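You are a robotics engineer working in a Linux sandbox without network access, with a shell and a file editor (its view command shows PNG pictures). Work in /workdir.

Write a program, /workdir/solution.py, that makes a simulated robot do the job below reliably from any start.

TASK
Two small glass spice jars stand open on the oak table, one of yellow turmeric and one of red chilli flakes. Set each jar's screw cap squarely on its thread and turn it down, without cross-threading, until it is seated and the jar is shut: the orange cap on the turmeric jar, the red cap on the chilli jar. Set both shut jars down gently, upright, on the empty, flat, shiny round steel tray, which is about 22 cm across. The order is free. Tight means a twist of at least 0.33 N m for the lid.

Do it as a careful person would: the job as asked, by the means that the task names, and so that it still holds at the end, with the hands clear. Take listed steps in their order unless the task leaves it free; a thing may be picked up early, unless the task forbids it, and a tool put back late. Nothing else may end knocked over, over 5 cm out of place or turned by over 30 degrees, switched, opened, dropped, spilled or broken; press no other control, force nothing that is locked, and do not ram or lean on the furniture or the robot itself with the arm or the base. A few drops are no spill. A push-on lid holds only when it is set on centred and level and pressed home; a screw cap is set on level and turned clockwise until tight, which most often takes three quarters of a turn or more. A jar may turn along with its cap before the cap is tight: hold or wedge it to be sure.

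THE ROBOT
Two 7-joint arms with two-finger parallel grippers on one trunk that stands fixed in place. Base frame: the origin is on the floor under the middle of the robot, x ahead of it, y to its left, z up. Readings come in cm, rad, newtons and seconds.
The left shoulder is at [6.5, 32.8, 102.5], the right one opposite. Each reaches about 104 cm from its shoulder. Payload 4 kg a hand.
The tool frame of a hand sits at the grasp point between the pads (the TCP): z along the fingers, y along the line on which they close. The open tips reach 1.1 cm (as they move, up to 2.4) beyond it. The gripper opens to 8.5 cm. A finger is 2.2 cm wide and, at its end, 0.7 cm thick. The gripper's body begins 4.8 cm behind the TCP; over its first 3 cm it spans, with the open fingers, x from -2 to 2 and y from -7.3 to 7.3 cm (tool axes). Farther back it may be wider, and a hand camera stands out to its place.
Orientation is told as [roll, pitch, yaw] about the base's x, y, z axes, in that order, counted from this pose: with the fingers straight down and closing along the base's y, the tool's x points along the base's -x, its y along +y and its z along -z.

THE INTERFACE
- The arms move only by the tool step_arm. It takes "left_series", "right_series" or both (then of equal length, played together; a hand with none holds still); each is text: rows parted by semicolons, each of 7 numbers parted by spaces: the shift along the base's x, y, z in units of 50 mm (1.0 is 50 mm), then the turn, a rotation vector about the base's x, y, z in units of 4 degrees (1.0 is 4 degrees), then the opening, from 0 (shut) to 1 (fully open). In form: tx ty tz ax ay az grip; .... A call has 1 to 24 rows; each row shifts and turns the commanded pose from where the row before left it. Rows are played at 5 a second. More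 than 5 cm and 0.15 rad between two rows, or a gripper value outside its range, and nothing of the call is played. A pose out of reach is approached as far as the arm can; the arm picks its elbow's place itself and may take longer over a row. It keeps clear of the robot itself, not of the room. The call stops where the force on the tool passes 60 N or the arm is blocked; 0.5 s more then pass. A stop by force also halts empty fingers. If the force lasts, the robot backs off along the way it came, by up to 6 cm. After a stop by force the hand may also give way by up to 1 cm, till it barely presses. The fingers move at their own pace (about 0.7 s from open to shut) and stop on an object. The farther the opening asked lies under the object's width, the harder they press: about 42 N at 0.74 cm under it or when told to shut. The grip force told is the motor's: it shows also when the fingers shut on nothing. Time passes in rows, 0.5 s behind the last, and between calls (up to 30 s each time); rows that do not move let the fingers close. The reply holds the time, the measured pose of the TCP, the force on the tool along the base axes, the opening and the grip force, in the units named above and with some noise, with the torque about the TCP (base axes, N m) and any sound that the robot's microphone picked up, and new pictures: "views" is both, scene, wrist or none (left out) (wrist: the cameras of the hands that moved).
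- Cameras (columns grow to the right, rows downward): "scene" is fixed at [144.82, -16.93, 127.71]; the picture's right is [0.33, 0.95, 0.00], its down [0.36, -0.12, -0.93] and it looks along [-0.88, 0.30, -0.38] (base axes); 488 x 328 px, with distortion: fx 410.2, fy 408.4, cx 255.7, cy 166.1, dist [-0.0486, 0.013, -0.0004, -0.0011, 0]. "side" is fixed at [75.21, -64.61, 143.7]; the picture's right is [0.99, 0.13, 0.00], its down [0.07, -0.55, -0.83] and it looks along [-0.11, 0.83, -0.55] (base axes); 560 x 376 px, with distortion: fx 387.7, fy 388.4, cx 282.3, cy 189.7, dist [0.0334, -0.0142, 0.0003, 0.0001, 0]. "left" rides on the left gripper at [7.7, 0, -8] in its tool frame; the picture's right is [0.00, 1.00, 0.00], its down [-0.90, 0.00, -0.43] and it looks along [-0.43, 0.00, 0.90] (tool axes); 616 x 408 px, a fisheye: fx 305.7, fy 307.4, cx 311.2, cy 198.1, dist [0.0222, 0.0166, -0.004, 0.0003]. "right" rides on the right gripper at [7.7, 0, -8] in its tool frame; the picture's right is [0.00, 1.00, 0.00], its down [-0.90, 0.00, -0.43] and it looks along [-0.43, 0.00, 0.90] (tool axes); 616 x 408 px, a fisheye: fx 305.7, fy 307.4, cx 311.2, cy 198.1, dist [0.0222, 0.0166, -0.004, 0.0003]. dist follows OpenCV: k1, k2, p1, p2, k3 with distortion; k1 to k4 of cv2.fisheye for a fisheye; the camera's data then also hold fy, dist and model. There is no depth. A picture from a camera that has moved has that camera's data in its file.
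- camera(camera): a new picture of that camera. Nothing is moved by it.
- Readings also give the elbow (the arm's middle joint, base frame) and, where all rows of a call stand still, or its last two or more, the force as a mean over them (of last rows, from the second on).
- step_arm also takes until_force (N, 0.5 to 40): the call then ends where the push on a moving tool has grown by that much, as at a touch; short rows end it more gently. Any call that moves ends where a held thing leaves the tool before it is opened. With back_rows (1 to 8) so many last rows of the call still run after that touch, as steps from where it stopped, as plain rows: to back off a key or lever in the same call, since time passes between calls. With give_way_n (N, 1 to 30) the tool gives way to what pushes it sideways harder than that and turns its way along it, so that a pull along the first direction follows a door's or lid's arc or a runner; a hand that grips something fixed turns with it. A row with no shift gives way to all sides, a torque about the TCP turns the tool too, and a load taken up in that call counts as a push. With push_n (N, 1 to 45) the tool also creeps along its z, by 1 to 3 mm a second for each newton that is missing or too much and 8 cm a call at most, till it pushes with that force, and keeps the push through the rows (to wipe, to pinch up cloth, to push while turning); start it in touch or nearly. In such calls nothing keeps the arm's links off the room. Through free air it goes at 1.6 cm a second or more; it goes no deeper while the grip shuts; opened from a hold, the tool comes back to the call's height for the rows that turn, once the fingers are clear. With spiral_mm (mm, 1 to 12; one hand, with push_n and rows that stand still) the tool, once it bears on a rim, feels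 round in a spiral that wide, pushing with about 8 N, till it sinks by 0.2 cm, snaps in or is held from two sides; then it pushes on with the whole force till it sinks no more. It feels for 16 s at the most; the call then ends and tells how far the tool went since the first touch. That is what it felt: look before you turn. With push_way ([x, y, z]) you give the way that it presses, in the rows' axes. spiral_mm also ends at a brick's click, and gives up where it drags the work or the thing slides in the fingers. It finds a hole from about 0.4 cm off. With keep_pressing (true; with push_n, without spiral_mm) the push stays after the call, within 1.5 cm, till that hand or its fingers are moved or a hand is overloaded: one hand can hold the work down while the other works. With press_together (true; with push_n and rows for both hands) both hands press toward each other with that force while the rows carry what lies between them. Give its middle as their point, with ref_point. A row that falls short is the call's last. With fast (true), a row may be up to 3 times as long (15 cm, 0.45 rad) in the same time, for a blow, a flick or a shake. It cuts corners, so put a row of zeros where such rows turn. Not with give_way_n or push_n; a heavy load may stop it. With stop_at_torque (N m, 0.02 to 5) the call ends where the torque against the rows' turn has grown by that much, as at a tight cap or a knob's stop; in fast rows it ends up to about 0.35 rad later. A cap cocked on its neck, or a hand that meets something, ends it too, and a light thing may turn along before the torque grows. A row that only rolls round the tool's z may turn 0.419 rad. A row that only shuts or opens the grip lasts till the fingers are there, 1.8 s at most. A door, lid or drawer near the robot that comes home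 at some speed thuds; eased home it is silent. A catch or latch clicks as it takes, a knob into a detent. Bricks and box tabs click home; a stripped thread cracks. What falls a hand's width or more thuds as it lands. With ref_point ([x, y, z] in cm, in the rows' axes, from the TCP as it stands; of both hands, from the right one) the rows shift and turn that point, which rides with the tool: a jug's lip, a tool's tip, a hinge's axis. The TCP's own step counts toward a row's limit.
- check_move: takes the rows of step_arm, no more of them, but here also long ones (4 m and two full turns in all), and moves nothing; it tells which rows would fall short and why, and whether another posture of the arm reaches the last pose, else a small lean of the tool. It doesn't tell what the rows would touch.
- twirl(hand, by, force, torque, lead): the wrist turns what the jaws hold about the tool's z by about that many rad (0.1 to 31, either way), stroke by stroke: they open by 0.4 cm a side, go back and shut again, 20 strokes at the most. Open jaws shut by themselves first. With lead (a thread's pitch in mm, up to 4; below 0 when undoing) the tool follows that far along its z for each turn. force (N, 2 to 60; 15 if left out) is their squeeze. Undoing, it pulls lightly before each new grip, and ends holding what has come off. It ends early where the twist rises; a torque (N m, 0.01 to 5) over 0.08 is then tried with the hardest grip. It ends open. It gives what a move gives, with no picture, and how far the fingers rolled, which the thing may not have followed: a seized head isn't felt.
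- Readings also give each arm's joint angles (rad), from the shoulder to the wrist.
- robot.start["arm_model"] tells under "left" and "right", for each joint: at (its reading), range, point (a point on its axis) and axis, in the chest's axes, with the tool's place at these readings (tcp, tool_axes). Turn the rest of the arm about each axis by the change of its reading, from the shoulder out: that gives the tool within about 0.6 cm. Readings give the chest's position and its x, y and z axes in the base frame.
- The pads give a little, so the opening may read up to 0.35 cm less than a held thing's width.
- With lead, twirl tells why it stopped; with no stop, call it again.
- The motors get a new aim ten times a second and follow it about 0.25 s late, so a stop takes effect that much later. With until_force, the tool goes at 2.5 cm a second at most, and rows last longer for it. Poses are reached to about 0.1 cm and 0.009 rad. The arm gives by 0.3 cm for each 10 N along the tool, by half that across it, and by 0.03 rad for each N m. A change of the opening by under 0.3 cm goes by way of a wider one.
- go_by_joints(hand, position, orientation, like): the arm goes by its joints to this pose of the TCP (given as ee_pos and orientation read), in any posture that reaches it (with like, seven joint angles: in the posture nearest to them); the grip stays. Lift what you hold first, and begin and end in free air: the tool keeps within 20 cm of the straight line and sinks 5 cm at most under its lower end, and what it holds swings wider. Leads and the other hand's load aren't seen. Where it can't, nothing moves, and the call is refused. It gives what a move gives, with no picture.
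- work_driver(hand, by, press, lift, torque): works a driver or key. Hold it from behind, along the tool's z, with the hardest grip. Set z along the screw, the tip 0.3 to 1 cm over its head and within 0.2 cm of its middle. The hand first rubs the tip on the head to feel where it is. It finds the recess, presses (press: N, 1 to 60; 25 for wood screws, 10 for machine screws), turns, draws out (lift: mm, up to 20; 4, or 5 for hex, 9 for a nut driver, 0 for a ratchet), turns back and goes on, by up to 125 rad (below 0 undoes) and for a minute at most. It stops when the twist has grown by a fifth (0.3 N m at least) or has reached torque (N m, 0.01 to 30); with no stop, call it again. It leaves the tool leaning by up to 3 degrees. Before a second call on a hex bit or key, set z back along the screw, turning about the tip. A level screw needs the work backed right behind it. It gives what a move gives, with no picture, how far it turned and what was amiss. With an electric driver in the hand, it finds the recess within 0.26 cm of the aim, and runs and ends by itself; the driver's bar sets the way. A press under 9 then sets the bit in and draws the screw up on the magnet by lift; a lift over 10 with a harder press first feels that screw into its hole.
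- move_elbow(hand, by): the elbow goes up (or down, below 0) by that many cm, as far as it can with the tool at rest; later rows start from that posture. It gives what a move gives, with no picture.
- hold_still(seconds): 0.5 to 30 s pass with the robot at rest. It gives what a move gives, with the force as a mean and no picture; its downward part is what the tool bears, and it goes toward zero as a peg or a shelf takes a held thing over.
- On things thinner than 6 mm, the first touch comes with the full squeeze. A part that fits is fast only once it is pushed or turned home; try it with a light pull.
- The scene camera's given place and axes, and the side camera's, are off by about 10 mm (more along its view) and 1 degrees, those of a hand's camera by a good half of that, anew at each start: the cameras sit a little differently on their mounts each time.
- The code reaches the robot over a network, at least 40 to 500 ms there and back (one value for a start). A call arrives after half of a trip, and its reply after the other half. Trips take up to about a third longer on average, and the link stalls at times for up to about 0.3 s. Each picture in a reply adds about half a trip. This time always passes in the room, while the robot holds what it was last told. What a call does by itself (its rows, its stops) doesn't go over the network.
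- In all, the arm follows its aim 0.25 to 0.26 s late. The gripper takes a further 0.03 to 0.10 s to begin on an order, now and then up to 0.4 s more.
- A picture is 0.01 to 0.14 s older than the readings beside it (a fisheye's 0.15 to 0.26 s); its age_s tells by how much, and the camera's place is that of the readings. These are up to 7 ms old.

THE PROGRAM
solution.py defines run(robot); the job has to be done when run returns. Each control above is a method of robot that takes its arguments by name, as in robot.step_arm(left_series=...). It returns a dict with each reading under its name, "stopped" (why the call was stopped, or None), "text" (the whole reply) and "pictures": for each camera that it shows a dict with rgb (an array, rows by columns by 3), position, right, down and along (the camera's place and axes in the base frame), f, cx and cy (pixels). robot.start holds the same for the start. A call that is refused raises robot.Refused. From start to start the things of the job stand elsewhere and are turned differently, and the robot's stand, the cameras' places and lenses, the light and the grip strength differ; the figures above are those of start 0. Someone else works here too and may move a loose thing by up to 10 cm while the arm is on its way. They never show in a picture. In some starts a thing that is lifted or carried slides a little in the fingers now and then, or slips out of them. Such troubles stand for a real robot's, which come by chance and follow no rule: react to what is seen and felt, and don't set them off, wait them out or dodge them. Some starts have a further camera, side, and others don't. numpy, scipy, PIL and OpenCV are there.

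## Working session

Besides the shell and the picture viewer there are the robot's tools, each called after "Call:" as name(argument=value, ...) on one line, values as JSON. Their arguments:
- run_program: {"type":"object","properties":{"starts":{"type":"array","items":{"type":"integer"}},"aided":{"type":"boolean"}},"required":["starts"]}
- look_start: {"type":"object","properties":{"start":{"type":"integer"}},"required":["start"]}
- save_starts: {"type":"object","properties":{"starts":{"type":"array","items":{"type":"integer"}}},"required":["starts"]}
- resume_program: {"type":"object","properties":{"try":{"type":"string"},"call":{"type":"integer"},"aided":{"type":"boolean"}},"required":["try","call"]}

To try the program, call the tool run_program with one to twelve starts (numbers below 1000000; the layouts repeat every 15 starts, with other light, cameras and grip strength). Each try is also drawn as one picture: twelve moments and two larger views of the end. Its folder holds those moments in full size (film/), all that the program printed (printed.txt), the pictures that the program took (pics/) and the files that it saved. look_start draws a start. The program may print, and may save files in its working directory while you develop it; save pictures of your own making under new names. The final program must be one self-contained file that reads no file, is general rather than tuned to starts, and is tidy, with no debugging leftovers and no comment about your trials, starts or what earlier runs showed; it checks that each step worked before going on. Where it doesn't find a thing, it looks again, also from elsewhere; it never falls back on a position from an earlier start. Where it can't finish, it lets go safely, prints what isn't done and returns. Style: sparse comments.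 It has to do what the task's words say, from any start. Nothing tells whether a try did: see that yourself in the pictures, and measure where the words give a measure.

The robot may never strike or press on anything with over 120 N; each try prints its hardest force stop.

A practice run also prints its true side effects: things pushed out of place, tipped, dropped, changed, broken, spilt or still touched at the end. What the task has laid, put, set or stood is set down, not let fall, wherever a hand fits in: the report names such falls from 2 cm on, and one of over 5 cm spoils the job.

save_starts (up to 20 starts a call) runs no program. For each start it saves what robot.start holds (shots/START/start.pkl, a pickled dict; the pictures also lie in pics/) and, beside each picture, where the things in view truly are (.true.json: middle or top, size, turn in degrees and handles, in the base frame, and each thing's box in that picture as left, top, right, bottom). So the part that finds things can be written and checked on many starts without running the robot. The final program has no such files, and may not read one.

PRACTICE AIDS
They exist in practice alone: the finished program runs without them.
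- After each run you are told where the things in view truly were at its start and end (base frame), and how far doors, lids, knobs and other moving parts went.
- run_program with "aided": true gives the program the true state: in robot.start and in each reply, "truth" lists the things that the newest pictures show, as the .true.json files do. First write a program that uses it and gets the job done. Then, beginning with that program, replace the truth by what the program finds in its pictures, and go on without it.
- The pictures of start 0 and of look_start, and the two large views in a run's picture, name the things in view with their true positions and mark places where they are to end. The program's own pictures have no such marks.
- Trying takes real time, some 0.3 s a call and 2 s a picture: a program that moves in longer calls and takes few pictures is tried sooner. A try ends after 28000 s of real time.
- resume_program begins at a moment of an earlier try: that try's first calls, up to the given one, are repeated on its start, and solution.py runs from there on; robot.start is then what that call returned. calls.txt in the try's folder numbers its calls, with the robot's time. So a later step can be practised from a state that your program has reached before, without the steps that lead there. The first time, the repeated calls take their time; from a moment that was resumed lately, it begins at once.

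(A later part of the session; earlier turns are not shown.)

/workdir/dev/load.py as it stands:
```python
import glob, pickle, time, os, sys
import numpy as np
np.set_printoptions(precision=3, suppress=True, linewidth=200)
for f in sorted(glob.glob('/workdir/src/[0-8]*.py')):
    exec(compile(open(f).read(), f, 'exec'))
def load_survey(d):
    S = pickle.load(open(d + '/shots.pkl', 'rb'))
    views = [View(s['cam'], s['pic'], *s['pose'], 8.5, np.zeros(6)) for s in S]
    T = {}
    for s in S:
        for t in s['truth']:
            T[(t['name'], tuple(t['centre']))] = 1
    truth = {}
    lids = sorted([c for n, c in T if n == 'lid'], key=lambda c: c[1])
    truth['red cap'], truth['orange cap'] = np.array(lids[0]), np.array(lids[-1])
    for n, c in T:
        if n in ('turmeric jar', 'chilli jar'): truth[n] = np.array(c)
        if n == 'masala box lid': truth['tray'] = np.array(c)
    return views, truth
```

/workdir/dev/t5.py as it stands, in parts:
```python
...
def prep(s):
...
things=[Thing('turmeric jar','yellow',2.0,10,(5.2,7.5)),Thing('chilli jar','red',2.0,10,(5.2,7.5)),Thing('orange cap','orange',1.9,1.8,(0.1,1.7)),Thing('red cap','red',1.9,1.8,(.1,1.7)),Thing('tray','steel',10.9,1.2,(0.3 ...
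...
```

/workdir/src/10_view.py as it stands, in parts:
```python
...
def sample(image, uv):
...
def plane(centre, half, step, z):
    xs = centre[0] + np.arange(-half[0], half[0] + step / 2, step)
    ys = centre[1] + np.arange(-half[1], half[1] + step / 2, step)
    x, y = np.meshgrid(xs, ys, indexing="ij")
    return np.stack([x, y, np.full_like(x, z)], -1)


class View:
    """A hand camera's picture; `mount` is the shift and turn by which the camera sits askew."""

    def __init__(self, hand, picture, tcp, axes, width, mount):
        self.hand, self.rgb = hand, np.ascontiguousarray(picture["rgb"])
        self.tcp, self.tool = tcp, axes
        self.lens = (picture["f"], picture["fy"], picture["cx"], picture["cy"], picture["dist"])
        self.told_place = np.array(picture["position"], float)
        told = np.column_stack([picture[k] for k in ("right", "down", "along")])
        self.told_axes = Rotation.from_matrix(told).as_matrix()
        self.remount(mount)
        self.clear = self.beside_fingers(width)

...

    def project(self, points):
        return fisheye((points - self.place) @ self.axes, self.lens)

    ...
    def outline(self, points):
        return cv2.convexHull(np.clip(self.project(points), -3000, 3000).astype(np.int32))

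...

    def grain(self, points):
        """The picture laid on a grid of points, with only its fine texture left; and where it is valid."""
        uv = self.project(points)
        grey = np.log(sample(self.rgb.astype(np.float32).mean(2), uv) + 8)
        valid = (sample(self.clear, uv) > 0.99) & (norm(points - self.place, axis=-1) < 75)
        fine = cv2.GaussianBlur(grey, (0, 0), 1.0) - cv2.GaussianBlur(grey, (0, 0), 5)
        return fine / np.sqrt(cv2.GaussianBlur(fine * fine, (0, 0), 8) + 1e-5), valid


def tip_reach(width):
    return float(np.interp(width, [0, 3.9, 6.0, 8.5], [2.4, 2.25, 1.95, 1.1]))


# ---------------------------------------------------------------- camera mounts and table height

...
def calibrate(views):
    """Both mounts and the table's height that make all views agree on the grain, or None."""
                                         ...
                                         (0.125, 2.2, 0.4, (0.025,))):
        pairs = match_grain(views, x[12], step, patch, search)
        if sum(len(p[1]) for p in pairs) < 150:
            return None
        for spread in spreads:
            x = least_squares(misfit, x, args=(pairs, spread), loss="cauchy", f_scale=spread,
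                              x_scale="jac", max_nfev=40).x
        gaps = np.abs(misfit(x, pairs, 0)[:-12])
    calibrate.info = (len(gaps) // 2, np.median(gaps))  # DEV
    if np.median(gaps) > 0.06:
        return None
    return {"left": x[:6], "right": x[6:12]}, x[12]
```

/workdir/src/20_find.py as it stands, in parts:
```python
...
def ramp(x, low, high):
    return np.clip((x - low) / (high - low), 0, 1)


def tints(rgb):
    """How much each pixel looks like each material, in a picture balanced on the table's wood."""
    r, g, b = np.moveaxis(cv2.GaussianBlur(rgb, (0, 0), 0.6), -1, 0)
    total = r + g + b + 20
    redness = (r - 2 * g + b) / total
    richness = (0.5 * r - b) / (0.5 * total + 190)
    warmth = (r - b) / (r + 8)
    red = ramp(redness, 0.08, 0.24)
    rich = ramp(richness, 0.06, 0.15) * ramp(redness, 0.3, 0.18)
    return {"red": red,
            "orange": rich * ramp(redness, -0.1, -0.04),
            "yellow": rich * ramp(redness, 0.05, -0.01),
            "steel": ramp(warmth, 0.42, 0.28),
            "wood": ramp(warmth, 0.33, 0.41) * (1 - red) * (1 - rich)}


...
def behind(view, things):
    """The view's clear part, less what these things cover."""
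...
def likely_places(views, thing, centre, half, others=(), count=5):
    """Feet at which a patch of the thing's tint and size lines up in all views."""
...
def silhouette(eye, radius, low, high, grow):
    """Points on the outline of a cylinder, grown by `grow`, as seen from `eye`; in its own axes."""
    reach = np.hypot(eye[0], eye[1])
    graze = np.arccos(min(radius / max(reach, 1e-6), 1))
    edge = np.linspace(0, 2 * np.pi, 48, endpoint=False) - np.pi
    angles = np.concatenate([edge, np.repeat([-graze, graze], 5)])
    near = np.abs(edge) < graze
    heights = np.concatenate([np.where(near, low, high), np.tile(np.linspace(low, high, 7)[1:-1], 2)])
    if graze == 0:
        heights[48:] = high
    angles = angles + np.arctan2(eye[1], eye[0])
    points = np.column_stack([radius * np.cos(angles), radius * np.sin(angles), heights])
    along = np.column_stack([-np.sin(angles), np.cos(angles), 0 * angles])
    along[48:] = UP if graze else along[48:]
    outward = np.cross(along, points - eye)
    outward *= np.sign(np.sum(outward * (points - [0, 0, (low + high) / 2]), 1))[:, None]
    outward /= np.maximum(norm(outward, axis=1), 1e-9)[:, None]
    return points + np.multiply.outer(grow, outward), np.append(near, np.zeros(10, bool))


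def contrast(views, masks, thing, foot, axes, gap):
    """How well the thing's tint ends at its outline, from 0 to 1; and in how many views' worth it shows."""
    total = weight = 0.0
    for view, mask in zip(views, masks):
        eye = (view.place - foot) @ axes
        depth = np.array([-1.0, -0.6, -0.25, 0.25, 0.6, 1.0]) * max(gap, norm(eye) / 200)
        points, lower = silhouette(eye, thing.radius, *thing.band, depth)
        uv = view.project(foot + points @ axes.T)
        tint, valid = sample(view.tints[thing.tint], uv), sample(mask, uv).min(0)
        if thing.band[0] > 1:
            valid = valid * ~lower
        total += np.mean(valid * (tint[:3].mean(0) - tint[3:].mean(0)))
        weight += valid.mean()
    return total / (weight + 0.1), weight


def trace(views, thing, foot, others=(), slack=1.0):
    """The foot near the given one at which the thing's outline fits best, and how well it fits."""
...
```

View /workdir/dev/z.png

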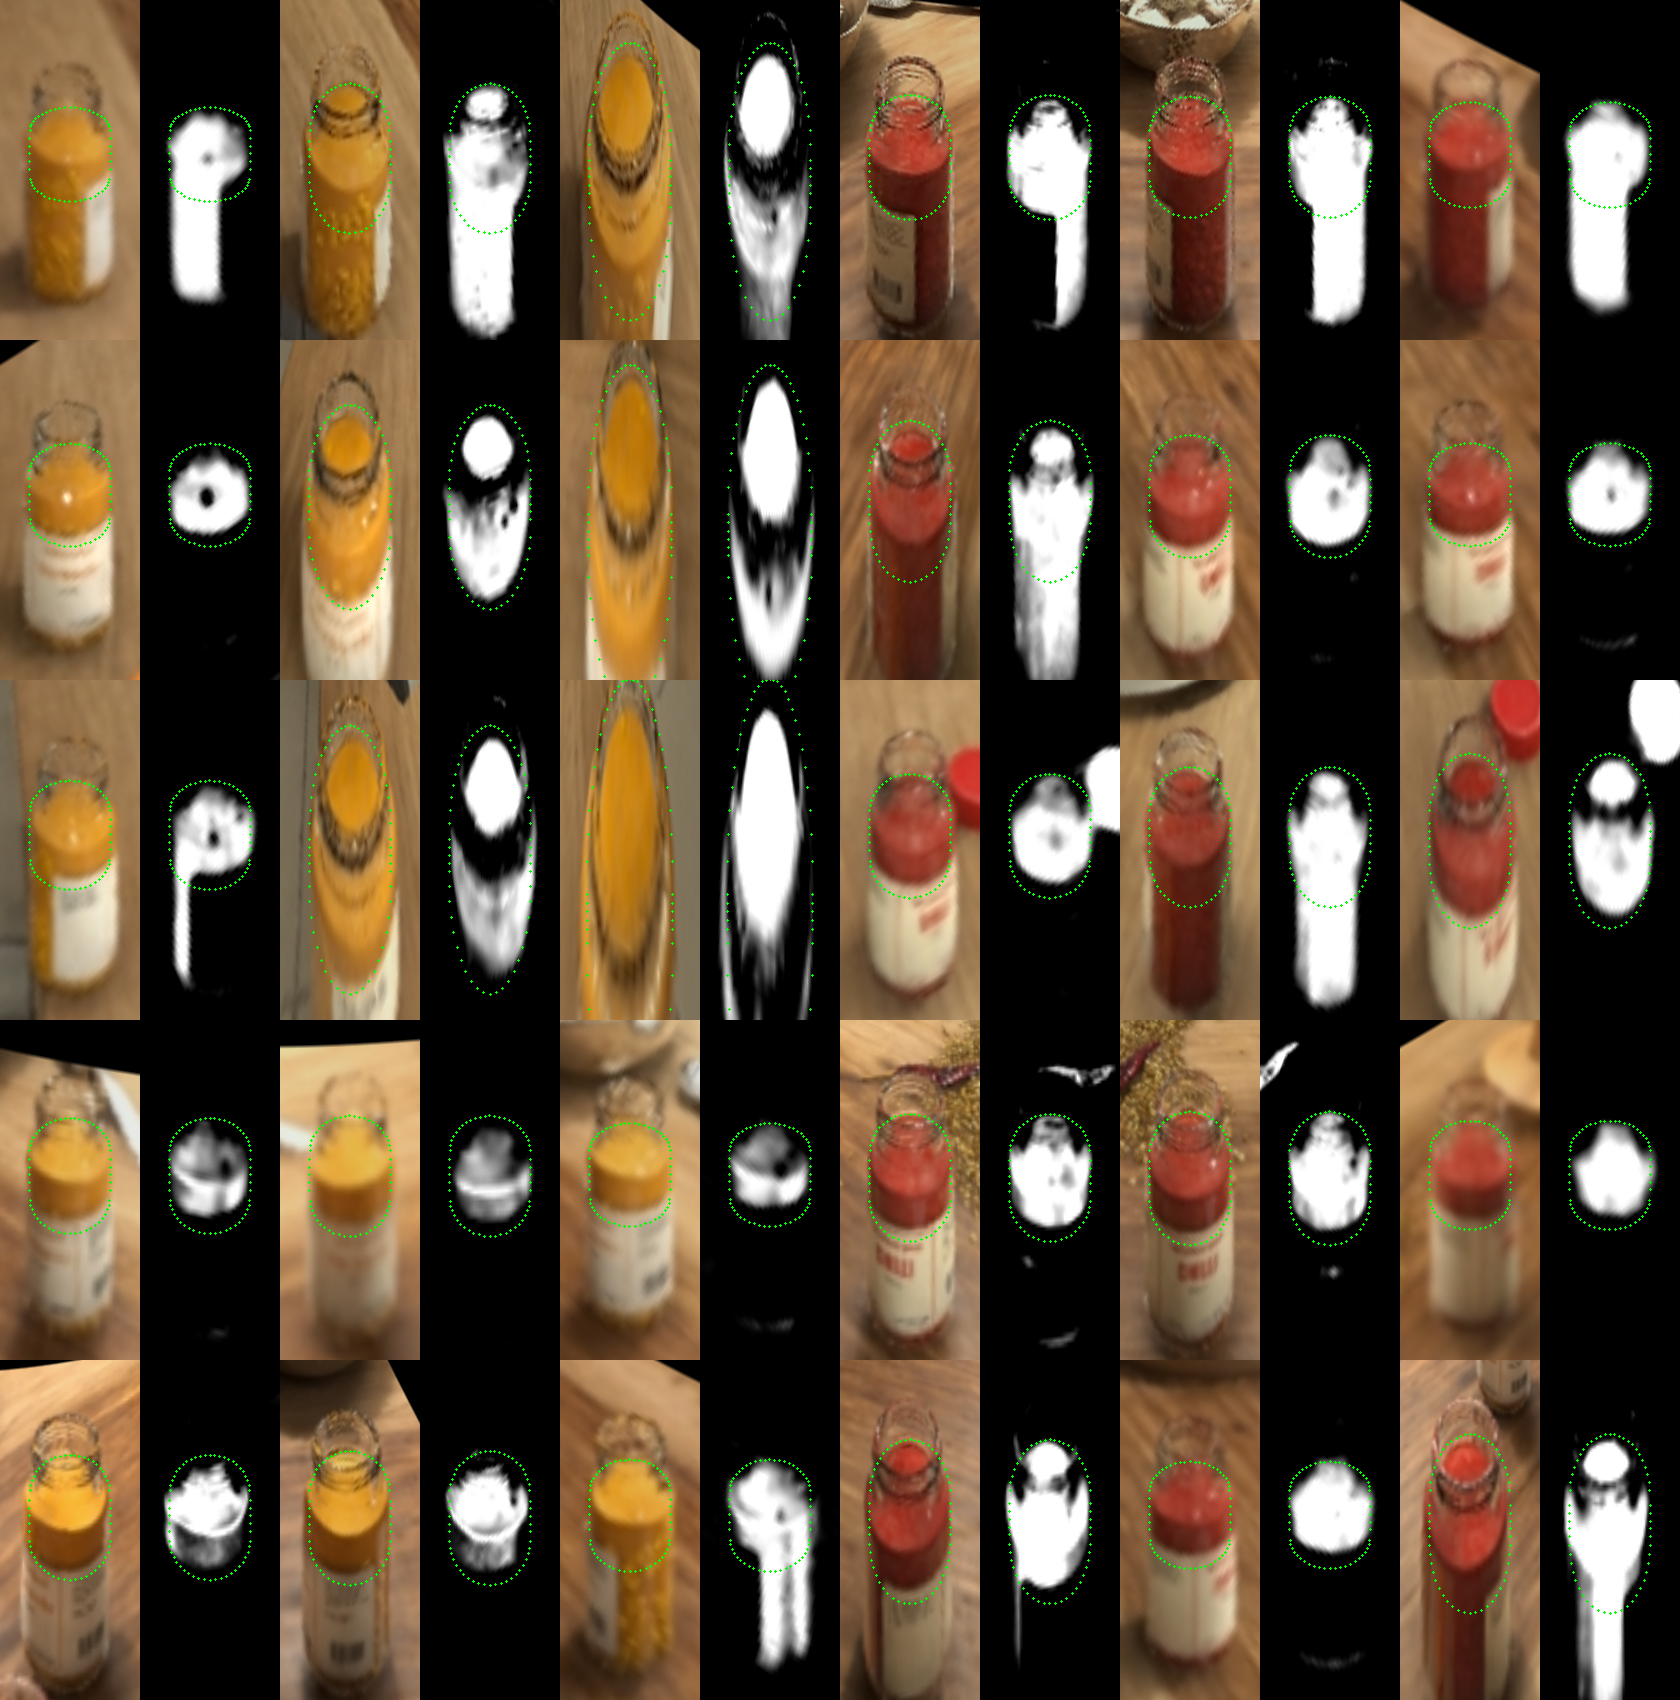

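```bash
cd /workdir && python3 - <<'EOF'
s=open('src/20_find.py').read()
s=s.replace('''        points, lower = silhouette(eye, thing.radius, *thing.band, depth)
        uv = view.project(foot + points @ axes.T)
''','''        uv = view.project(foot + silhouette(eye, thing.radius, *thing.band, depth) @ axes.T)
''').replace('''        if thing.band[0] > 1:
            valid = valid * ~lower
''','').replace('''    return points + np.multiply.outer(grow, outward), np.append(near, np.zeros(10, bool))''','''    return points + np.multiply.outer(grow, outward)''')
s=s.replace('''            "steel": ramp(warmth, 0.42, 0.28),
            "wood": ramp(warmth, 0.33, 0.41) * (1 - red) * (1 - rich)}''','''            "steel": ramp(warmth, 0.42, 0.28),
            "paper": ramp(warmth, 0.48, 0.38) * ramp(total, 170, 260),
            "wood": ramp(warmth, 0.33, 0.41) * (1 - red) * (1 - rich)}''')
s+='''

def has_body(views, jar, foot):
    """The share of a jar's lower half that shows its spice or its label."""
    total = weight = 0.0
    for view in views:
        facing = np.arctan2(*(view.place - foot)[1::-1])
        angle, z = np.meshgrid(facing + np.linspace(-0.7, 0.7, 5), np.linspace(1.2, 5.0, 5))
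        uv = view.project(foot + np.stack([JAR_R * np.cos(angle), JAR_R * np.sin(angle), z], -1))
        valid = sample(view.clear, uv)
        total += np.mean(valid * np.maximum(sample(view.tints[jar.tint], uv), sample(view.tints["paper"], uv)))
        weight += valid.mean()
    return total / (weight + 0.05)
'''
open('src/20_find.py','w').write(s)
EOF
cat > dev/t7.py <<'EOF'
__name__='x'
exec(open('/workdir/dev/t5.py').read())
D=[prep(s) for s in (0,1,2,3,5,6,7,8,10,11,13,14)]
for r,lo,hi in ((1.95,5.9,7.3),(1.85,5.9,7.0),(1.85,6.0,7.2),(1.8,5.8,6.9),(1.9,6.1,6.9)):
  for t in things[:2]:
    t.radius,t.band=r,(lo,hi)
    E=[];Q=[];F=[];R=[]
    for views,truth,z in D:
        out=[]
        for p in likely_places(views,t,np.array([80,5,z]),(34,64)):
            f,q=trace(views,t,p); b=has_body(views,t,f)
            out.append((norm(f[:2]-truth[t.name][:2]),q,b,f))
        out.sort(key=lambda a:a[0])
        E.append(out[0][3][:2]-truth[t.name][:2]); Q.append(out[0][1:3]); F.append(max([o[1:3] for o in out if o[0]>3]+[(0,0)],key=lambda a:a[0]*a[1]))
    E=np.array(E);Q=np.array(Q);F=np.array(F)
    print(r,lo,hi,t.name,'bias',E.mean(0),'sd',E.std(0),'max',np.abs(E).max().round(2),'\n   true',Q.prod(1).round(2),Q.min(0),'\n   false',F.prod(1).round(2),F.max(0))
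EOF
python3 dev/t7.py
```

```text
1.95 5.9 7.3 turmeric jar bias [-0.008 -0.052] sd [0.146 0.144] max 0.27 
   true [0.26 0.52 0.34 0.37 0.54 0.4  0.33 0.35 0.29 0.45 0.4  0.28] [0.391 0.542] 
   false [0.15 0.19 0.16 0.13 0.14 0.17 0.15 0.21 0.15 0.13 0.23 0.16] [0.278 0.908]
1.95 5.9 7.3 chilli jar bias [ 0.003 -0.001] sd [0.145 0.121] max 0.23 
   true [0.4  0.5  0.49 0.41 0.34 0.39 0.4  0.34 0.37 0.35 0.37 0.47] [0.494 0.548] 
   false [0.02 0.1  0.01 0.02 0.07 0.01 0.07 0.06 0.03 0.06 0.04 0.1 ] [0.384 0.488]
1.85 5.9 7.0 turmeric jar bias [ 0.032 -0.072] sd [0.163 0.178] max 0.39 
   true [0.28 0.57 0.38 0.39 0.58 0.43 0.35 0.34 0.34 0.5  0.4  0.33] [0.454 0.584] 
   false [0.17 0.2  0.18 0.15 0.18 0.2  0.17 0.23 0.17 0.15 0.25 0.16] [0.309 0.903]
1.85 5.9 7.0 chilli jar bias [-0.038 -0.049] sd [0.156 0.145] max 0.34 
   true [0.43 0.59 0.55 0.45 0.38 0.44 0.43 0.37 0.39 0.37 0.38 0.47] [0.527 0.523] 
   false [0.1  0.12 0.02 0.02 0.1  0.02 0.08 0.09 0.01 0.1  0.03 0.12] [0.38  0.478]
1.85 6.0 7.2 turmeric jar bias [-0.038 -0.144] sd [0.118 0.197] max 0.47 
   true [0.28 0.55 0.37 0.36 0.55 0.4  0.3  0.29 0.32 0.48 0.4  0.3 ] [0.446 0.571] 
   false [0.17 0.2  0.18 0.16 0.18 0.19 0.16 0.22 0.16 0.14 0.24 0.17] [0.296 0.891]
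1.85 6.0 7.2 chilli jar bias [-0.086 -0.069] sd [0.152 0.168] max 0.37 
   true [0.41 0.54 0.51 0.41 0.35 0.42 0.41 0.35 0.36 0.34 0.34 0.46] [0.491 0.505] 
   false [0.01 0.11 0.02 0.02 0.09 0.01 0.08 0.05 0.01 0.09 0.02 0.11] [0.379 0.474]
1.8 5.8 6.9 turmeric jar bias [ 0.063 -0.06 ] sd [0.177 0.208] max 0.42 
   true [0.28 0.56 0.38 0.39 0.59 0.45 0.37 0.34 0.35 0.5  0.38 0.34] [0.466 0.599] 
   false [0.17 0.2  0.17 0.19 0.19 0.21 0.18 0.24 0.17 0.15 0.26 0.18] [0.321 0.909]
1.8 5.8 6.9 chilli jar bias [-0.047 -0.064] sd [0.166 0.145] max 0.41 
   true [0.42 0.61 0.57 0.45 0.37 0.44 0.41 0.36 0.4  0.38 0.38 0.44] [0.516 0.522] 
   false [0.11 0.12 0.01 0.03 0.11 0.02 0.1  0.1  0.02 0.09 0.03 0.12] [0.38  0.484]
1.9 6.1 6.9 turmeric jar bias [-0.003 -0.104] sd [0.149 0.197] max 0.43 
   true [0.27 0.57 0.38 0.39 0.56 0.4  0.32 0.37 0.34 0.49 0.4  0.33] [0.47  0.565] 
   false [0.17 0.21 0.18 0.19 0.2  0.21 0.19 0.22 0.16 0.16 0.24 0.18] [0.301 0.887]
1.9 6.1 6.9 chilli jar bias [-0.027 -0.029] sd [0.139 0.147] max 0.27 
   true [0.43 0.58 0.54 0.45 0.37 0.43 0.42 0.36 0.38 0.37 0.36 0.47] [0.528 0.52 ] 
   false [0.09 0.11 0.   0.02 0.09 0.01 0.08 0.06 0.01 0.09 0.02 0.11] [0.365 0.477]
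```

```bash
cd /workdir && cat > dev/t8.py <<'EOF'
__name__='x'
exec(open('/workdir/dev/t5.py').read())
rows=[]
for s in (0,2,6,10,13,7):
    views,truth,z=prep(s)
    for t in things: t.foot=np.append(truth[t.name][:2],z)
    things[0].radius=things[1].radius=2.15
    g=plane([78,5],(34,64),0.2,z)
    B=lambda a: cv2.GaussianBlur(a,(0,0),5)
    flat=[];wood=0;seen=0
    for v in views:
        v.clear=behind(v,things)
        a,ok=v.grain(g); flat.append((a,ok))
        wood=wood+ok*sample(v.tints['wood'],v.project(g)); seen=seen+ok
    tot=0;cnt=0
    for (a,va),(b,vb) in itertools.combinations(flat,2):
        m=(va&vb).astype(np.float32)
        ok=B(m)>0.95
        tot=tot+B(a*b*m)/np.sqrt(B(a*a*m)*B(b*b*m)+1e-6)*ok; cnt=cnt+ok
    n=tot/np.maximum(cnt,1)
    f=lambda a: cv2.cvtColor((np.clip(a,0,1)*255).astype(np.uint8),cv2.COLOR_GRAY2BGR)
    A=f(n); A[cnt==0]=(120,0,0); A[(cnt>0)&(n<0.35)]=(0,0,255)
    W=f(wood/np.maximum(seen,1)); W[seen==0]=(120,0,0)
    rows.append(cv2.resize(np.hstack([x[::-1,::-1] for x in (A,W)]),None,fx=.7,fy=.7))
cv2.imwrite('dev/z.png',np.hstack([np.vstack(rows[:3]),np.vstack(rows[3:])]))
EOF
python3 dev/t8.py
```

```text
(no output)
```

View /workdir/dev/z.png

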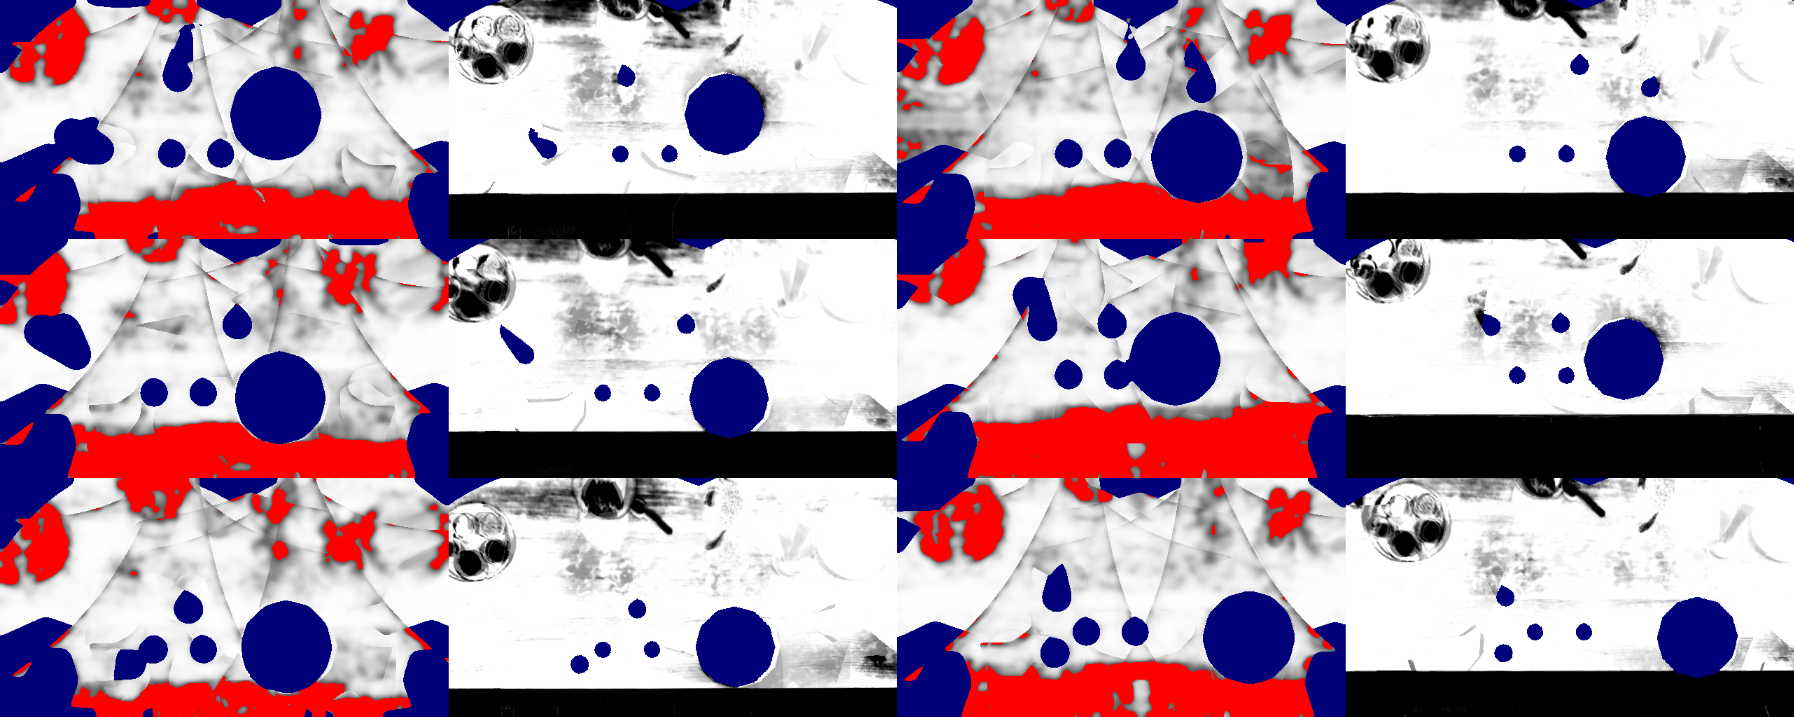

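```bash
cd /workdir && cat > src/00_head.py <<'EOF'
"""Screw the caps on two spice jars and stand the jars on the steel tray.

One hand holds a jar from the side while the other brings its cap from above.
Lengths are in cm and angles in degrees, unless a name says otherwise.
"""
import functools
import itertools

import cv2
import numpy as np
from scipy.optimize import least_squares, minimize
from scipy.spatial import cKDTree
from scipy.spatial.transform import Rotation

JAR_R, JAR_H = 2.15, 10.0
CAP_R, CAP_H = 1.95, 1.8
TRAY_R, TRAY_H = 10.9, 1.2
CAP_SET, CAP_SEATED = 8.9, 8.6  # height of a cap's lower edge on the jar, before and after turning

SIDE_TILT, JAR_GRIP, JAR_AHEAD = 70.0, 5.0, 0.5  # a jar's grip: lean, height, and lead of its axis
CAP_GRIP = 2.5
CARRY_LIFT = 2.8
FULL_OPENING = 8.5
TIGHT_NM, AIM_NM = 0.37, 0.46

UP = np.array([0.0, 0.0, 1.0])
norm = np.linalg.norm


class Setback(Exception):
    """Things are not as planned: let go, look again and plan anew."""


def turn(rotvec):
    return Rotation.from_rotvec(rotvec).as_matrix()


def ramp(x, low, high):
    return np.clip((x - low) / (high - low), 0, 1)


def toward(heading):
    h = np.radians(heading)
    return np.stack([np.cos(h), np.sin(h), np.zeros_like(h)], -1)


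def bearing(vector):
    return np.degrees(np.arctan2(vector[..., 1], vector[..., 0]))


def apart(a, b):
    return norm((a - b)[..., :2], axis=-1)
EOF
python3 - <<'EOF'
s=open('/workdir/src/10_view.py').read()
s=s.replace('''    def __init__(self, hand, picture, tcp, axes, width, mount):
        self.hand, self.rgb = hand, np.ascontiguousarray(picture["rgb"])
''','''    def __init__(self, hand, picture, tcp, axes, width, mount, gain):
        self.hand, self.rgb, self.gain = hand, np.ascontiguousarray(picture["rgb"]), gain
''')
s=s.replace('''    def project(self, points):''','''    @functools.cached_property
    def tints(self):
        return tints((self.rgb * self.gain).astype(np.float32))

    def project(self, points):''')
s=s.replace('''    def grain(self, points):
''','''    def past(self, things):
        """The clear part of the picture, less what these things cover."""
        clear = self.clear.copy()
        for thing in things:
            points = thing.foot + drum(thing.radius + 0.4, thing.height)
            if np.abs(self.project(points)).max() < 1500:
                cv2.fillConvexPoly(clear, self.outline(points), 0)
        return clear

    def grain(self, points, things=()):
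''').replace("valid = (sample(self.clear, uv) > 0.99)","valid = (sample(self.past(things), uv) > 0.99)")
s=s.replace('''class View:''','''def drum(radius, height):
    ring = radius * toward(np.arange(0.0, 360, 22.5))
    return np.vstack([ring, ring + height * UP])


def tints(rgb):
    """How much each pixel looks like each material, in a picture balanced on the table's wood."""
    r, g, b = np.moveaxis(cv2.GaussianBlur(rgb, (0, 0), 0.6), -1, 0)
    total = r + g + b + 20
    redness = (r - 2 * g + b) / total
    richness = (0.5 * r - b) / (0.5 * total + 190)
    warmth = (r - b) / (r + 8)
    red = ramp(redness, 0.08, 0.24)
    rich = ramp(richness, 0.06, 0.15) * ramp(redness, 0.3, 0.18)
    return {"red": red,
            "orange": rich * ramp(redness, -0.1, -0.04),
            "yellow": rich * ramp(redness, 0.05, -0.01),
            "steel": ramp(warmth, 0.42, 0.28),
            "paper": ramp(warmth, 0.48, 0.38) * ramp(total, 170, 260),
            "wood": ramp(warmth, 0.33, 0.41) * (1 - red) * (1 - rich)}


class View:''')
s=s.replace("    calibrate.info = (len(gaps) // 2, np.median(gaps))  # DEV\n","")
s+='''

def balance(views, z):
    """Gains that give the table's wood a set colour in these views of one camera."""
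    grid = plane(np.mean([v.place for v in views], 0) + [16, 0, 0], (20, 45), 0.6, z)
    pixels = np.concatenate([sample(v.rgb, v.project(grid))[sample(v.clear, v.project(grid)) > 0.99]
                             for v in views]).astype(float)
    warmth = (pixels[:, 0] - pixels[:, 2]) / (pixels[:, 0] + 8)
    return np.array([160, 120, 80]) / np.median(pixels[warmth > 0.7 * np.percentile(warmth, 75)], 0)
'''
open('/workdir/src/10_view.py','w').write(s)
EOF
cat > src/20_find.py <<'EOF'


# ---------------------------------------------------------------- finding things

class Thing:
    """An upright cylinder. Its `parts` are the coloured stretches by which it is seen: tint, radius, low, high."""

    def __init__(self, name, radius, height, part, least_fit):
        self.name, self.radius, self.height = name, radius, height
        self.parts, self.least_fit = [part], least_fit
        self.foot = None


class Jar(Thing):
    def __init__(self, name, tint, cap_tint):
        super().__init__(name + " jar", JAR_R, JAR_H + 0.6, (tint, 1.95, 5.9, 7.3), 0.2)
        self.cap = Thing(cap_tint + " cap", CAP_R, CAP_H, (cap_tint, 1.9, 0.1, 1.7), 0.42)
        self.mouth = [(tint, 1.45, JAR_H - 0.1, JAR_H)]
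        self.capped = self.tight = False

    def set_capped(self, capped):
        tint, radius, low, high = self.cap.parts[0]
        self.capped = capped
        self.parts[1:] = [(tint, radius, CAP_SEATED + low, CAP_SEATED + high)] if capped else []


def ring_mean(image, valid, inner, outer, step):
    """Mean of the valid cells in a ring round each cell, and the share of the ring that is valid."""
    n = int(outer / step) + 1
    r = step * np.hypot(*np.mgrid[-n:n + 1, -n:n + 1])
    ring = ((r >= inner) & (r <= outer)).astype(np.float32)
    total, share = (cv2.filter2D(a, -1, ring / ring.sum(), borderType=cv2.BORDER_CONSTANT)
                    for a in (image * valid, valid))
    return total / np.maximum(share, 1e-3), share


def likely_feet(views, masks, part, centre, half):
    """A few feet at which a patch of this part's tint and size lines up in all views."""
    tint, radius, low, high = part
    step = 0.35
    grid = plane(centre, half, step, centre[2] + (low + high) / 2)
    total, weight = np.zeros(grid.shape[:2]), np.full(grid.shape[:2], 0.4)
    for view, mask in zip(views, masks):
        uv = view.project(grid)
        image, valid = sample(view.tints[tint], uv), sample(mask, uv)
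        core, seen = ring_mean(image, valid, 0, 0.85 * radius, step)
        around, _ = ring_mean(image, valid, radius + 0.7, radius + 2.0, step)
        seen = ramp(seen, 0.2, 0.7) * (norm(grid - view.place, axis=-1) < 85)
        total += seen * (core - around)
        weight += seen
    score, feet = total / weight, []
    least = max(0.12, 0.4 * score.max())
    while len(feet) < 6 and score.max() > least:
        best = grid[np.unravel_index(score.argmax(), score.shape)]
        feet.append(np.append(best[:2], centre[2]))
        score[apart(grid, best) < 1.5 * radius] = 0
    return feet


def silhouette(eye, radius, low, high, grow):
    """Points on the outline of an upright cylinder as seen from `eye`, moved outward by each of `grow`."""
    graze = np.degrees(np.arccos(min(radius / max(norm(eye[:2]), 1e-6), 1)))
    angles = np.linspace(-180, 180, 48, endpoint=False)
    heights = np.where(np.abs(angles) < graze, low, high)
    along = toward(angles + bearing(eye) + 90)
    if graze > 30 and high - low > 1:
        angles = np.append(angles, np.repeat([-graze, graze], 5))
        heights = np.append(heights, np.tile(np.linspace(low, high, 7)[1:-1], 2))
        along = np.vstack([along, np.tile(UP, (10, 1))])
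    points = radius * toward(angles + bearing(eye)) + np.outer(heights, UP)
    outward = np.cross(along, points - eye)
    outward *= np.sign(np.sum(outward * (points - UP * (low + high) / 2), 1))[:, None]
    return points + np.multiply.outer(grow, outward / np.maximum(norm(outward, axis=1), 1e-9)[:, None])


def contrast(views, masks, parts, foot, gap, axes=np.eye(3)):
    """How well the parts' tints end at their outlines, from 0 to 1."""
    total, weight = 0.0, 0.1
    for (view, mask), (tint, *shape) in itertools.product(zip(views, masks), parts):
        eye = (view.place - foot) @ axes
        grow = np.array([-1.0, -0.6, -0.25, 0.25, 0.6, 1.0]) * max(gap, norm(eye) / 200)
        uv = view.project(foot + silhouette(eye, *shape, grow) @ axes.T)
        image, valid = sample(view.tints[tint], uv), sample(mask, uv).min(0)
        total += np.mean(valid * (image[:3].mean(0) - image[3:].mean(0)))
        weight += valid.mean()
    return total / weight


def climb(score, count, gaps):
    """The `count` numbers near zero at which score(numbers, gap) is highest, found from coarse to fine."""
    x = np.zeros(count)
    for gap in gaps:
        simplex = x + gap * (np.vstack([np.zeros(count), np.eye(count)]) - 1 / (count + 1))
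        x = minimize(lambda y: -score(y, gap), x, method="Nelder-Mead",
                     options={"initial_simplex": simplex, "xatol": 0.005, "fatol": 1e-3}).x
    return x


def has_body(views, masks, tint, foot):
    """The share of a jar's lower half that shows its spice or its label."""
    total, weight = 0.0, 0.05
    for view, mask in zip(views, masks):
        angle, z = np.meshgrid(bearing(view.place - foot) + np.linspace(-40, 40, 5), np.linspace(1.2, 5.0, 5))
        uv = view.project(foot + JAR_R * toward(angle) + z[..., None] * UP)
        valid = sample(mask, uv)
        total += np.mean(valid * np.maximum(sample(view.tints[tint], uv), sample(view.tints["paper"], uv)))
        weight += valid.mean()
    return total / weight


def trace(views, masks, parts, foot, gaps=(1.0, 0.45, 0.2)):
    """The foot near the given one at which the parts' outlines fit best, and how well they fit."""
    shift = climb(lambda s, gap: contrast(views, masks, parts, foot + [*s, 0], gap), 2, gaps)
    foot = foot + [*shift, 0]
    return foot, contrast(views, masks, parts, foot, 0.6)


def search(views, thing, centre, half, others):
    """The thing's foot within `half` of `centre`, or None."""
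    masks = [view.past(others) for view in views]
    best, best_fit = None, thing.least_fit
    for guess in likely_feet(views, masks, thing.parts[0], centre, half):
        foot, fit = trace(views, masks, thing.parts, guess)
        if isinstance(thing, Jar):
            fit *= has_body(views, masks, thing.parts[0][0], foot)
        log("   search", thing.name, foot, round(fit, 2))  # DEV
        if fit > best_fit:
            best, best_fit = foot, fit
    return best


def is_gone(view, jar):
    """Whether bare wood shows where the jar should stand."""
    across = np.cross(toward(bearing(jar.foot - view.place)), UP)
    points = jar.foot + np.array([z * UP + y * across for z in (3.0, 5.0, 6.3, 7.0) for y in (-1, 0, 1)])
    uv = view.project(points)
    return bool(norm(jar.foot - view.place) < 50 and sample(view.clear, uv).min() > 0.99
                and sample(view.tints["wood"], uv).mean() > 0.85)


class Table:
    """The table top: its height, and how far each spot is from its edge and from unknown clutter."""

    STEP = 0.25

    def __init__(self, views, centre, half, things):
        self.z = centre[2]
        grid = plane(centre, half, self.STEP, self.z)
        self.corner = grid[0, 0]
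        flat = [view.grain(grid, things) for view in views]
        seen = sum(ok for _, ok in flat)
        wood = sum(ok * sample(view.tints["wood"], view.project(grid)) for view, (_, ok) in zip(views, flat))
        wood = cv2.morphologyEx((wood > 0.5 * seen).astype(np.uint8), cv2.MORPH_OPEN, np.ones((13, 13)))
        _, labels, stats, _ = cv2.connectedComponentsWithStats(wood)
        top = np.zeros_like(wood)
        largest = labels == 1 + stats[1:, cv2.CC_STAT_AREA].argmax()
        cv2.fillConvexPoly(top, cv2.convexHull(cv2.findNonZero(largest.astype(np.uint8))), 1)
        self.edge = self.depth(top)

        # Whatever stands above the top makes the views disagree about its grain.
        agree, pairs = 0.0, 0
        for (a, ok_a), (b, ok_b) in itertools.combinations(flat, 2):
            both = (ok_a & ok_b).astype(np.float32)
            ab, aa, bb, share = (cv2.GaussianBlur(x * both, (0, 0), 4) for x in (a * b, a * a, b * b, 1))
            agree = agree + (share > 0.95) * ab / np.sqrt(aa * bb + 1e-6)
            pairs = pairs + (share > 0.95)
        clutter = ((agree < 0.35 * pairs) & (self.edge > 6)).astype(np.uint8)
        clutter = cv2.morphologyEx(clutter, cv2.MORPH_OPEN, np.ones((11, 11)))
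        self.room = np.minimum(self.depth(1 - clutter), 50) - self.depth(clutter)

    def depth(self, mask):
        return self.STEP * cv2.distanceTransform(mask, cv2.DIST_L2, 5)

    def read(self, chart, points):
        cells = np.rint((points - self.corner)[..., :2] / self.STEP).astype(int)
        cells = np.clip(cells, 0, np.array(chart.shape) - 1)
        return chart[cells[..., 0], cells[..., 1]]
EOF
cat > src/30_arm.py <<'EOF'


# ---------------------------------------------------------------- the arms
# A pose is (x, y, z, heading, tilt): the fingers lean by `tilt` from straight down toward `heading`.

def pose(place, heading, tilt):
    return np.array([*place, heading, tilt], float)


def frame(poses):
    ahead, tilt = toward(poses[..., 3]), np.radians(poses[..., 4:])
    x = np.cos(tilt) * ahead + np.sin(tilt) * UP
    z = np.sin(tilt) * ahead - np.cos(tilt) * UP
    return np.stack([x, np.cross(z, x), z], -1)


def moved(poses, shift):
    out = np.array(poses, float)
    out[..., :3] += shift
    return out


def backed(poses, by):
    return moved(poses, -by * frame(poses)[..., 2])


def between(start, goal, step, swing):
    count = max(1, int(np.ceil(max(norm((goal - start)[:3]) / step, norm((goal - start)[3:]) / swing))))
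    return np.linspace(start, goal, count + 1)[1:]


def tip_reach(width):
    return float(np.interp(width, [0, 3.9, 6.0, FULL_OPENING], [2.4, 2.25, 1.95, 1.1]))


@functools.lru_cache(None)
def hand_points(width):
    """Points on the outside of the hand, its camera and the wrist, in the tool's axes."""
    w, tip = width / 2, tip_reach(width)
    boxes = [((-1.1, 1.1), (w, w + 1.35), (tip - 3.8, tip)),
             ((-1.9, 1.9), (w, w + 3.2), (tip - 6.2, tip - 3.7)),
             ((-2.0, 2.0), (0, 5.7 + 0.4 * w), (-8.0, -4.8)),
             ((-3.5, 3.5), (0, 3.5), (-14.0, -10.0)),
             ((-5.5, -3.0), (0, 1.7), (-12.0, -8.3)),
             ((6.5, 9.8), (0, 1.6), (-11.3, -8.1)),
             ((3.5, 8.1), (0, 4.6), (-16.5, -13.8)),
             ((-4.3, 4.3), (0, 4.3), (-35.0, -16.5))]
    points = []
    for box in boxes:
        pitch = 2.4 if box[2][0] < -20 else 1.5
        grid = np.array(list(itertools.product(*(np.linspace(a, b, int(np.ceil((b - a) / pitch)) + 1)
                                                 for a, b in box))))
        low, high = np.array(box).T
        points.append(grid[((grid == high) | ((grid == low) & (low != 0))).any(1)])
    half = np.vstack(points)
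    return np.vstack([half, half[half[:, 1] > 0] * [1, -1, 1]])


class Arm:
    LEVEL = np.diag([-1.0, 1.0, -1.0])  # the tool's axes at zero roll, pitch and yaw
    HAND, NEAREST, FARTHEST = 31.0, 28.0, 71.3  # from the TCP to the wrist; from the shoulder to the wrist

    def __init__(self, robot, hand):
        self.robot, self.hand, self.side = robot, hand, 1 if hand == "left" else -1
        start = robot.start
        chest = np.array(start["chest axes"])
        self.shoulder = start["chest position"] + np.array(start["arm_model"][hand]["point"][1]) @ chest
        self.mount, self.gain = np.zeros(6), np.ones(3)
        self.opening, self.load, self.posture = FULL_OPENING, None, None
        self.note(start)

    def note(self, reply):
        self.place, self.force, self.torque, orientation = (
            np.array(reply[f"{self.hand}_{key}"], float) for key in ("ee_pos", "force", "wrist_torque", "orientation"))
        self.width = reply[self.hand + "_width"]
        self.axes = Rotation.from_euler("xyz", orientation).as_matrix() @ self.LEVEL
        self.pose = pose(self.place, bearing(np.cross(UP, self.axes[:, 1])),
                         np.degrees(np.arctan2(self.axes[2, 0], -self.axes[2, 2])))
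        log("  ", self.hand, "t", reply["time"], self.pose, "q", reply[self.hand + "_joint angles"], "F", self.force, "T", self.torque, "w", self.width, reply[self.hand + "_finger_force"], reply["stopped"] or "")  # DEV
        return reply["stopped"]

    def stretch(self, poses):
        return norm(poses[..., :3] - self.HAND * frame(poses)[..., 2] - self.shoulder, axis=-1)

    def skew(self, poses):
        """By how much the hand is turned out of the arm's plane."""
        return poses[..., 3] - bearing(poses[..., :3] - self.HAND * frame(poses)[..., 2] - self.shoulder)

    def reaches(self, poses, spare=0.0):
        stretch = self.stretch(poses)
        return ((stretch > self.NEAREST + spare) & (stretch < self.FARTHEST - spare)
                & (np.abs(self.skew(poses)) < np.where(poses[..., 4] > 50, 70, 150) - 5 * spare))

    def play(self, poses, **options):
        """Go through these poses, one a row; gives the reason why the arm stopped short, or None."""
        places = np.vstack([self.place, poses[:, :3]])
        axes = np.concatenate([[self.axes], frame(poses)])
        turns = Rotation.from_matrix(axes[1:] @ axes[:-1].transpose(0, 2, 1)).as_rotvec(degrees=True)
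        return self.send(np.diff(places, axis=0), turns, **options)

    def send(self, shifts, turns, **options):
        rows = [" ".join(f"{v:.5f}" for v in (*shift / 5, *swing / 4, self.opening / FULL_OPENING))
                for shift, swing in zip(shifts, turns)]
        for first in range(0, len(rows), 24):
            series = {self.hand + "_series": ";".join(rows[first:first + 24])}
            stopped = self.note(self.robot.step_arm(**series, **options))
            if stopped:
                return stopped
        return None

    def go(self, *path, speed=16.0):
        poses, last = [], self.pose
        for goal in path:
            poses += [*between(last, goal, speed / 5, min(7.0, speed / 2)), goal]
            last = goal
        stopped = self.play(np.array(poses))
        if not stopped and 0.6 < norm(self.place - last[:3]) < 5:
            stopped = self.play(np.array([*between(self.pose, last, 1.5, 5), last]))
        if stopped or norm(self.place - last[:3]) > 0.6:
            raise Setback(f"the {self.hand} hand did not get to its place ({stopped})")

    def nudge(self, shift=np.zeros(3), swing=0.0, rows=1, **options):
        """A small move from the pose last asked for; `swing` turns about the vertical."""
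        return self.send(np.tile(shift / rows, (rows, 1)), np.tile(swing / rows * UP, (rows, 1)), **options)

    def grip(self, opening):
        self.opening = opening
        self.nudge(rows=3)

    def touch_down(self, depth, force=3.0):
        """Sink by up to `depth`; tells whether the hand met something."""
        return bool(self.nudge(-depth * UP, rows=min(24, int(depth / 0.25) + 1), until_force=force))

    def home(self, posture):
        if posture == "down":
            return pose(self.shoulder + [49, 0, 15.5], 0, 42)
        return pose(self.shoulder + [58, 0, 9], 0, SIDE_TILT)

    def take_posture(self, posture):
        """Bend the wrist down, to work from above, or up, to work from the side."""
        goal = self.home(posture)
        like = [0, 0.1, 0, 1.6, 0, 0.7, 0] if posture == "down" else [0, 0.1, 0, 2.4, 0, -0.6, 0]
        orientation = Rotation.from_matrix(frame(goal) @ self.LEVEL).as_euler("xyz")
        self.note(self.robot.go_by_joints(hand=self.hand, position=goal[:3].tolist(),
                                          orientation=orientation.tolist(), like=like))
        self.posture = posture

    def look(self):
        reply = self.robot.camera(camera=self.hand)
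        keep(self, reply)  # DEV
        return View(self.hand, reply["pictures"][self.hand], self.place, self.axes, self.width, self.mount, self.gain)
EOF
python3 - <<'EOF'
s=open('/workdir/src/10_view.py').read()
s=s.replace('''def tip_reach(width):
    return float(np.interp(width, [0, 3.9, 6.0, 8.5], [2.4, 2.25, 1.95, 1.1]))


''','')
open('/workdir/src/10_view.py','w').write(s)
EOF
grep -h "joints" runs/011_start0/printed.txt runs/006_start4/printed.txt | cut -c1-220; grep -h "^ik" runs/011_start0/printed.txt; cat dev/h5.py dev/h6.py | head -80
```

```text
joints right t 7.7 p [55.0, -34.04, 118.05] o [-0.005, 0.731, 3.138] q [0.044, -0.072, 0.082, 1.749, -0.035, 0.733, 0.056] F [0.2, 0.1, 0.0] T [0.01, -0.03, 0.01] w 8.49 0.1
joints left t 16.2 p [55.0, 34.03, 118.03] o [0.002, 0.733, -3.138] q [0.009, -0.072, 0.047, 1.752, -0.035, 0.728, 0.054] F [0.6, 0.1, -0.3] T [0.02, -0.03, 0.02] w 8.53 0.0
joints left t 9.2 p [63.04, 5.97, 107.95] o [0.002, -0.002, 2.702] q [0.45, 0.934, 0.08, 0.264, -0.072, 1.946, 0.012] F [0.1, 1.0, -0.2] T [-0.02, -0.03, -0.02] w 8.52 0.0
joints right t 26.6 p [68.7, 7.25, 103.38] o [0.0, 1.222, -2.531] q [0.506, 0.611, -0.052, 1.782, 0.105, -0.471, -0.044] F [0.1, 0.4, -0.2] T [0.02, 0.02, 0.01] w 8.54 0.0
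ik [-0.047 -0.07  -0.006  1.751 -0.041  0.729  0.061] True
ik [-0.06  -0.07  -0.018  1.751 -0.043  0.729  0.063] True
def brief(b, tag):
    L = b.last
    print(tag, 't', L['time'], 'Lp', L['left_ee_pos'], 'o', L['left_orientation'], 'F', L.get('left_mean force'), L['left_force'], 'T', L['left_wrist_torque'], 'w', L['left_width'], '| R', L['right_ee_pos'], L['right_force'], L['right_wrist_torque'], [l for l in L['text'].split('\n') if 'sound' in l or 'heard' in l])

def tr(b):
    rep = b.r.camera(camera='right')
    print('   truth', [(t['name'], t['centre'], t['yaw'], t['tilt']) for t in rep['truth'] if 'chilli jar' in t['name'] or (t['name'] == 'lid' and t['centre'][2] > 90)])
```

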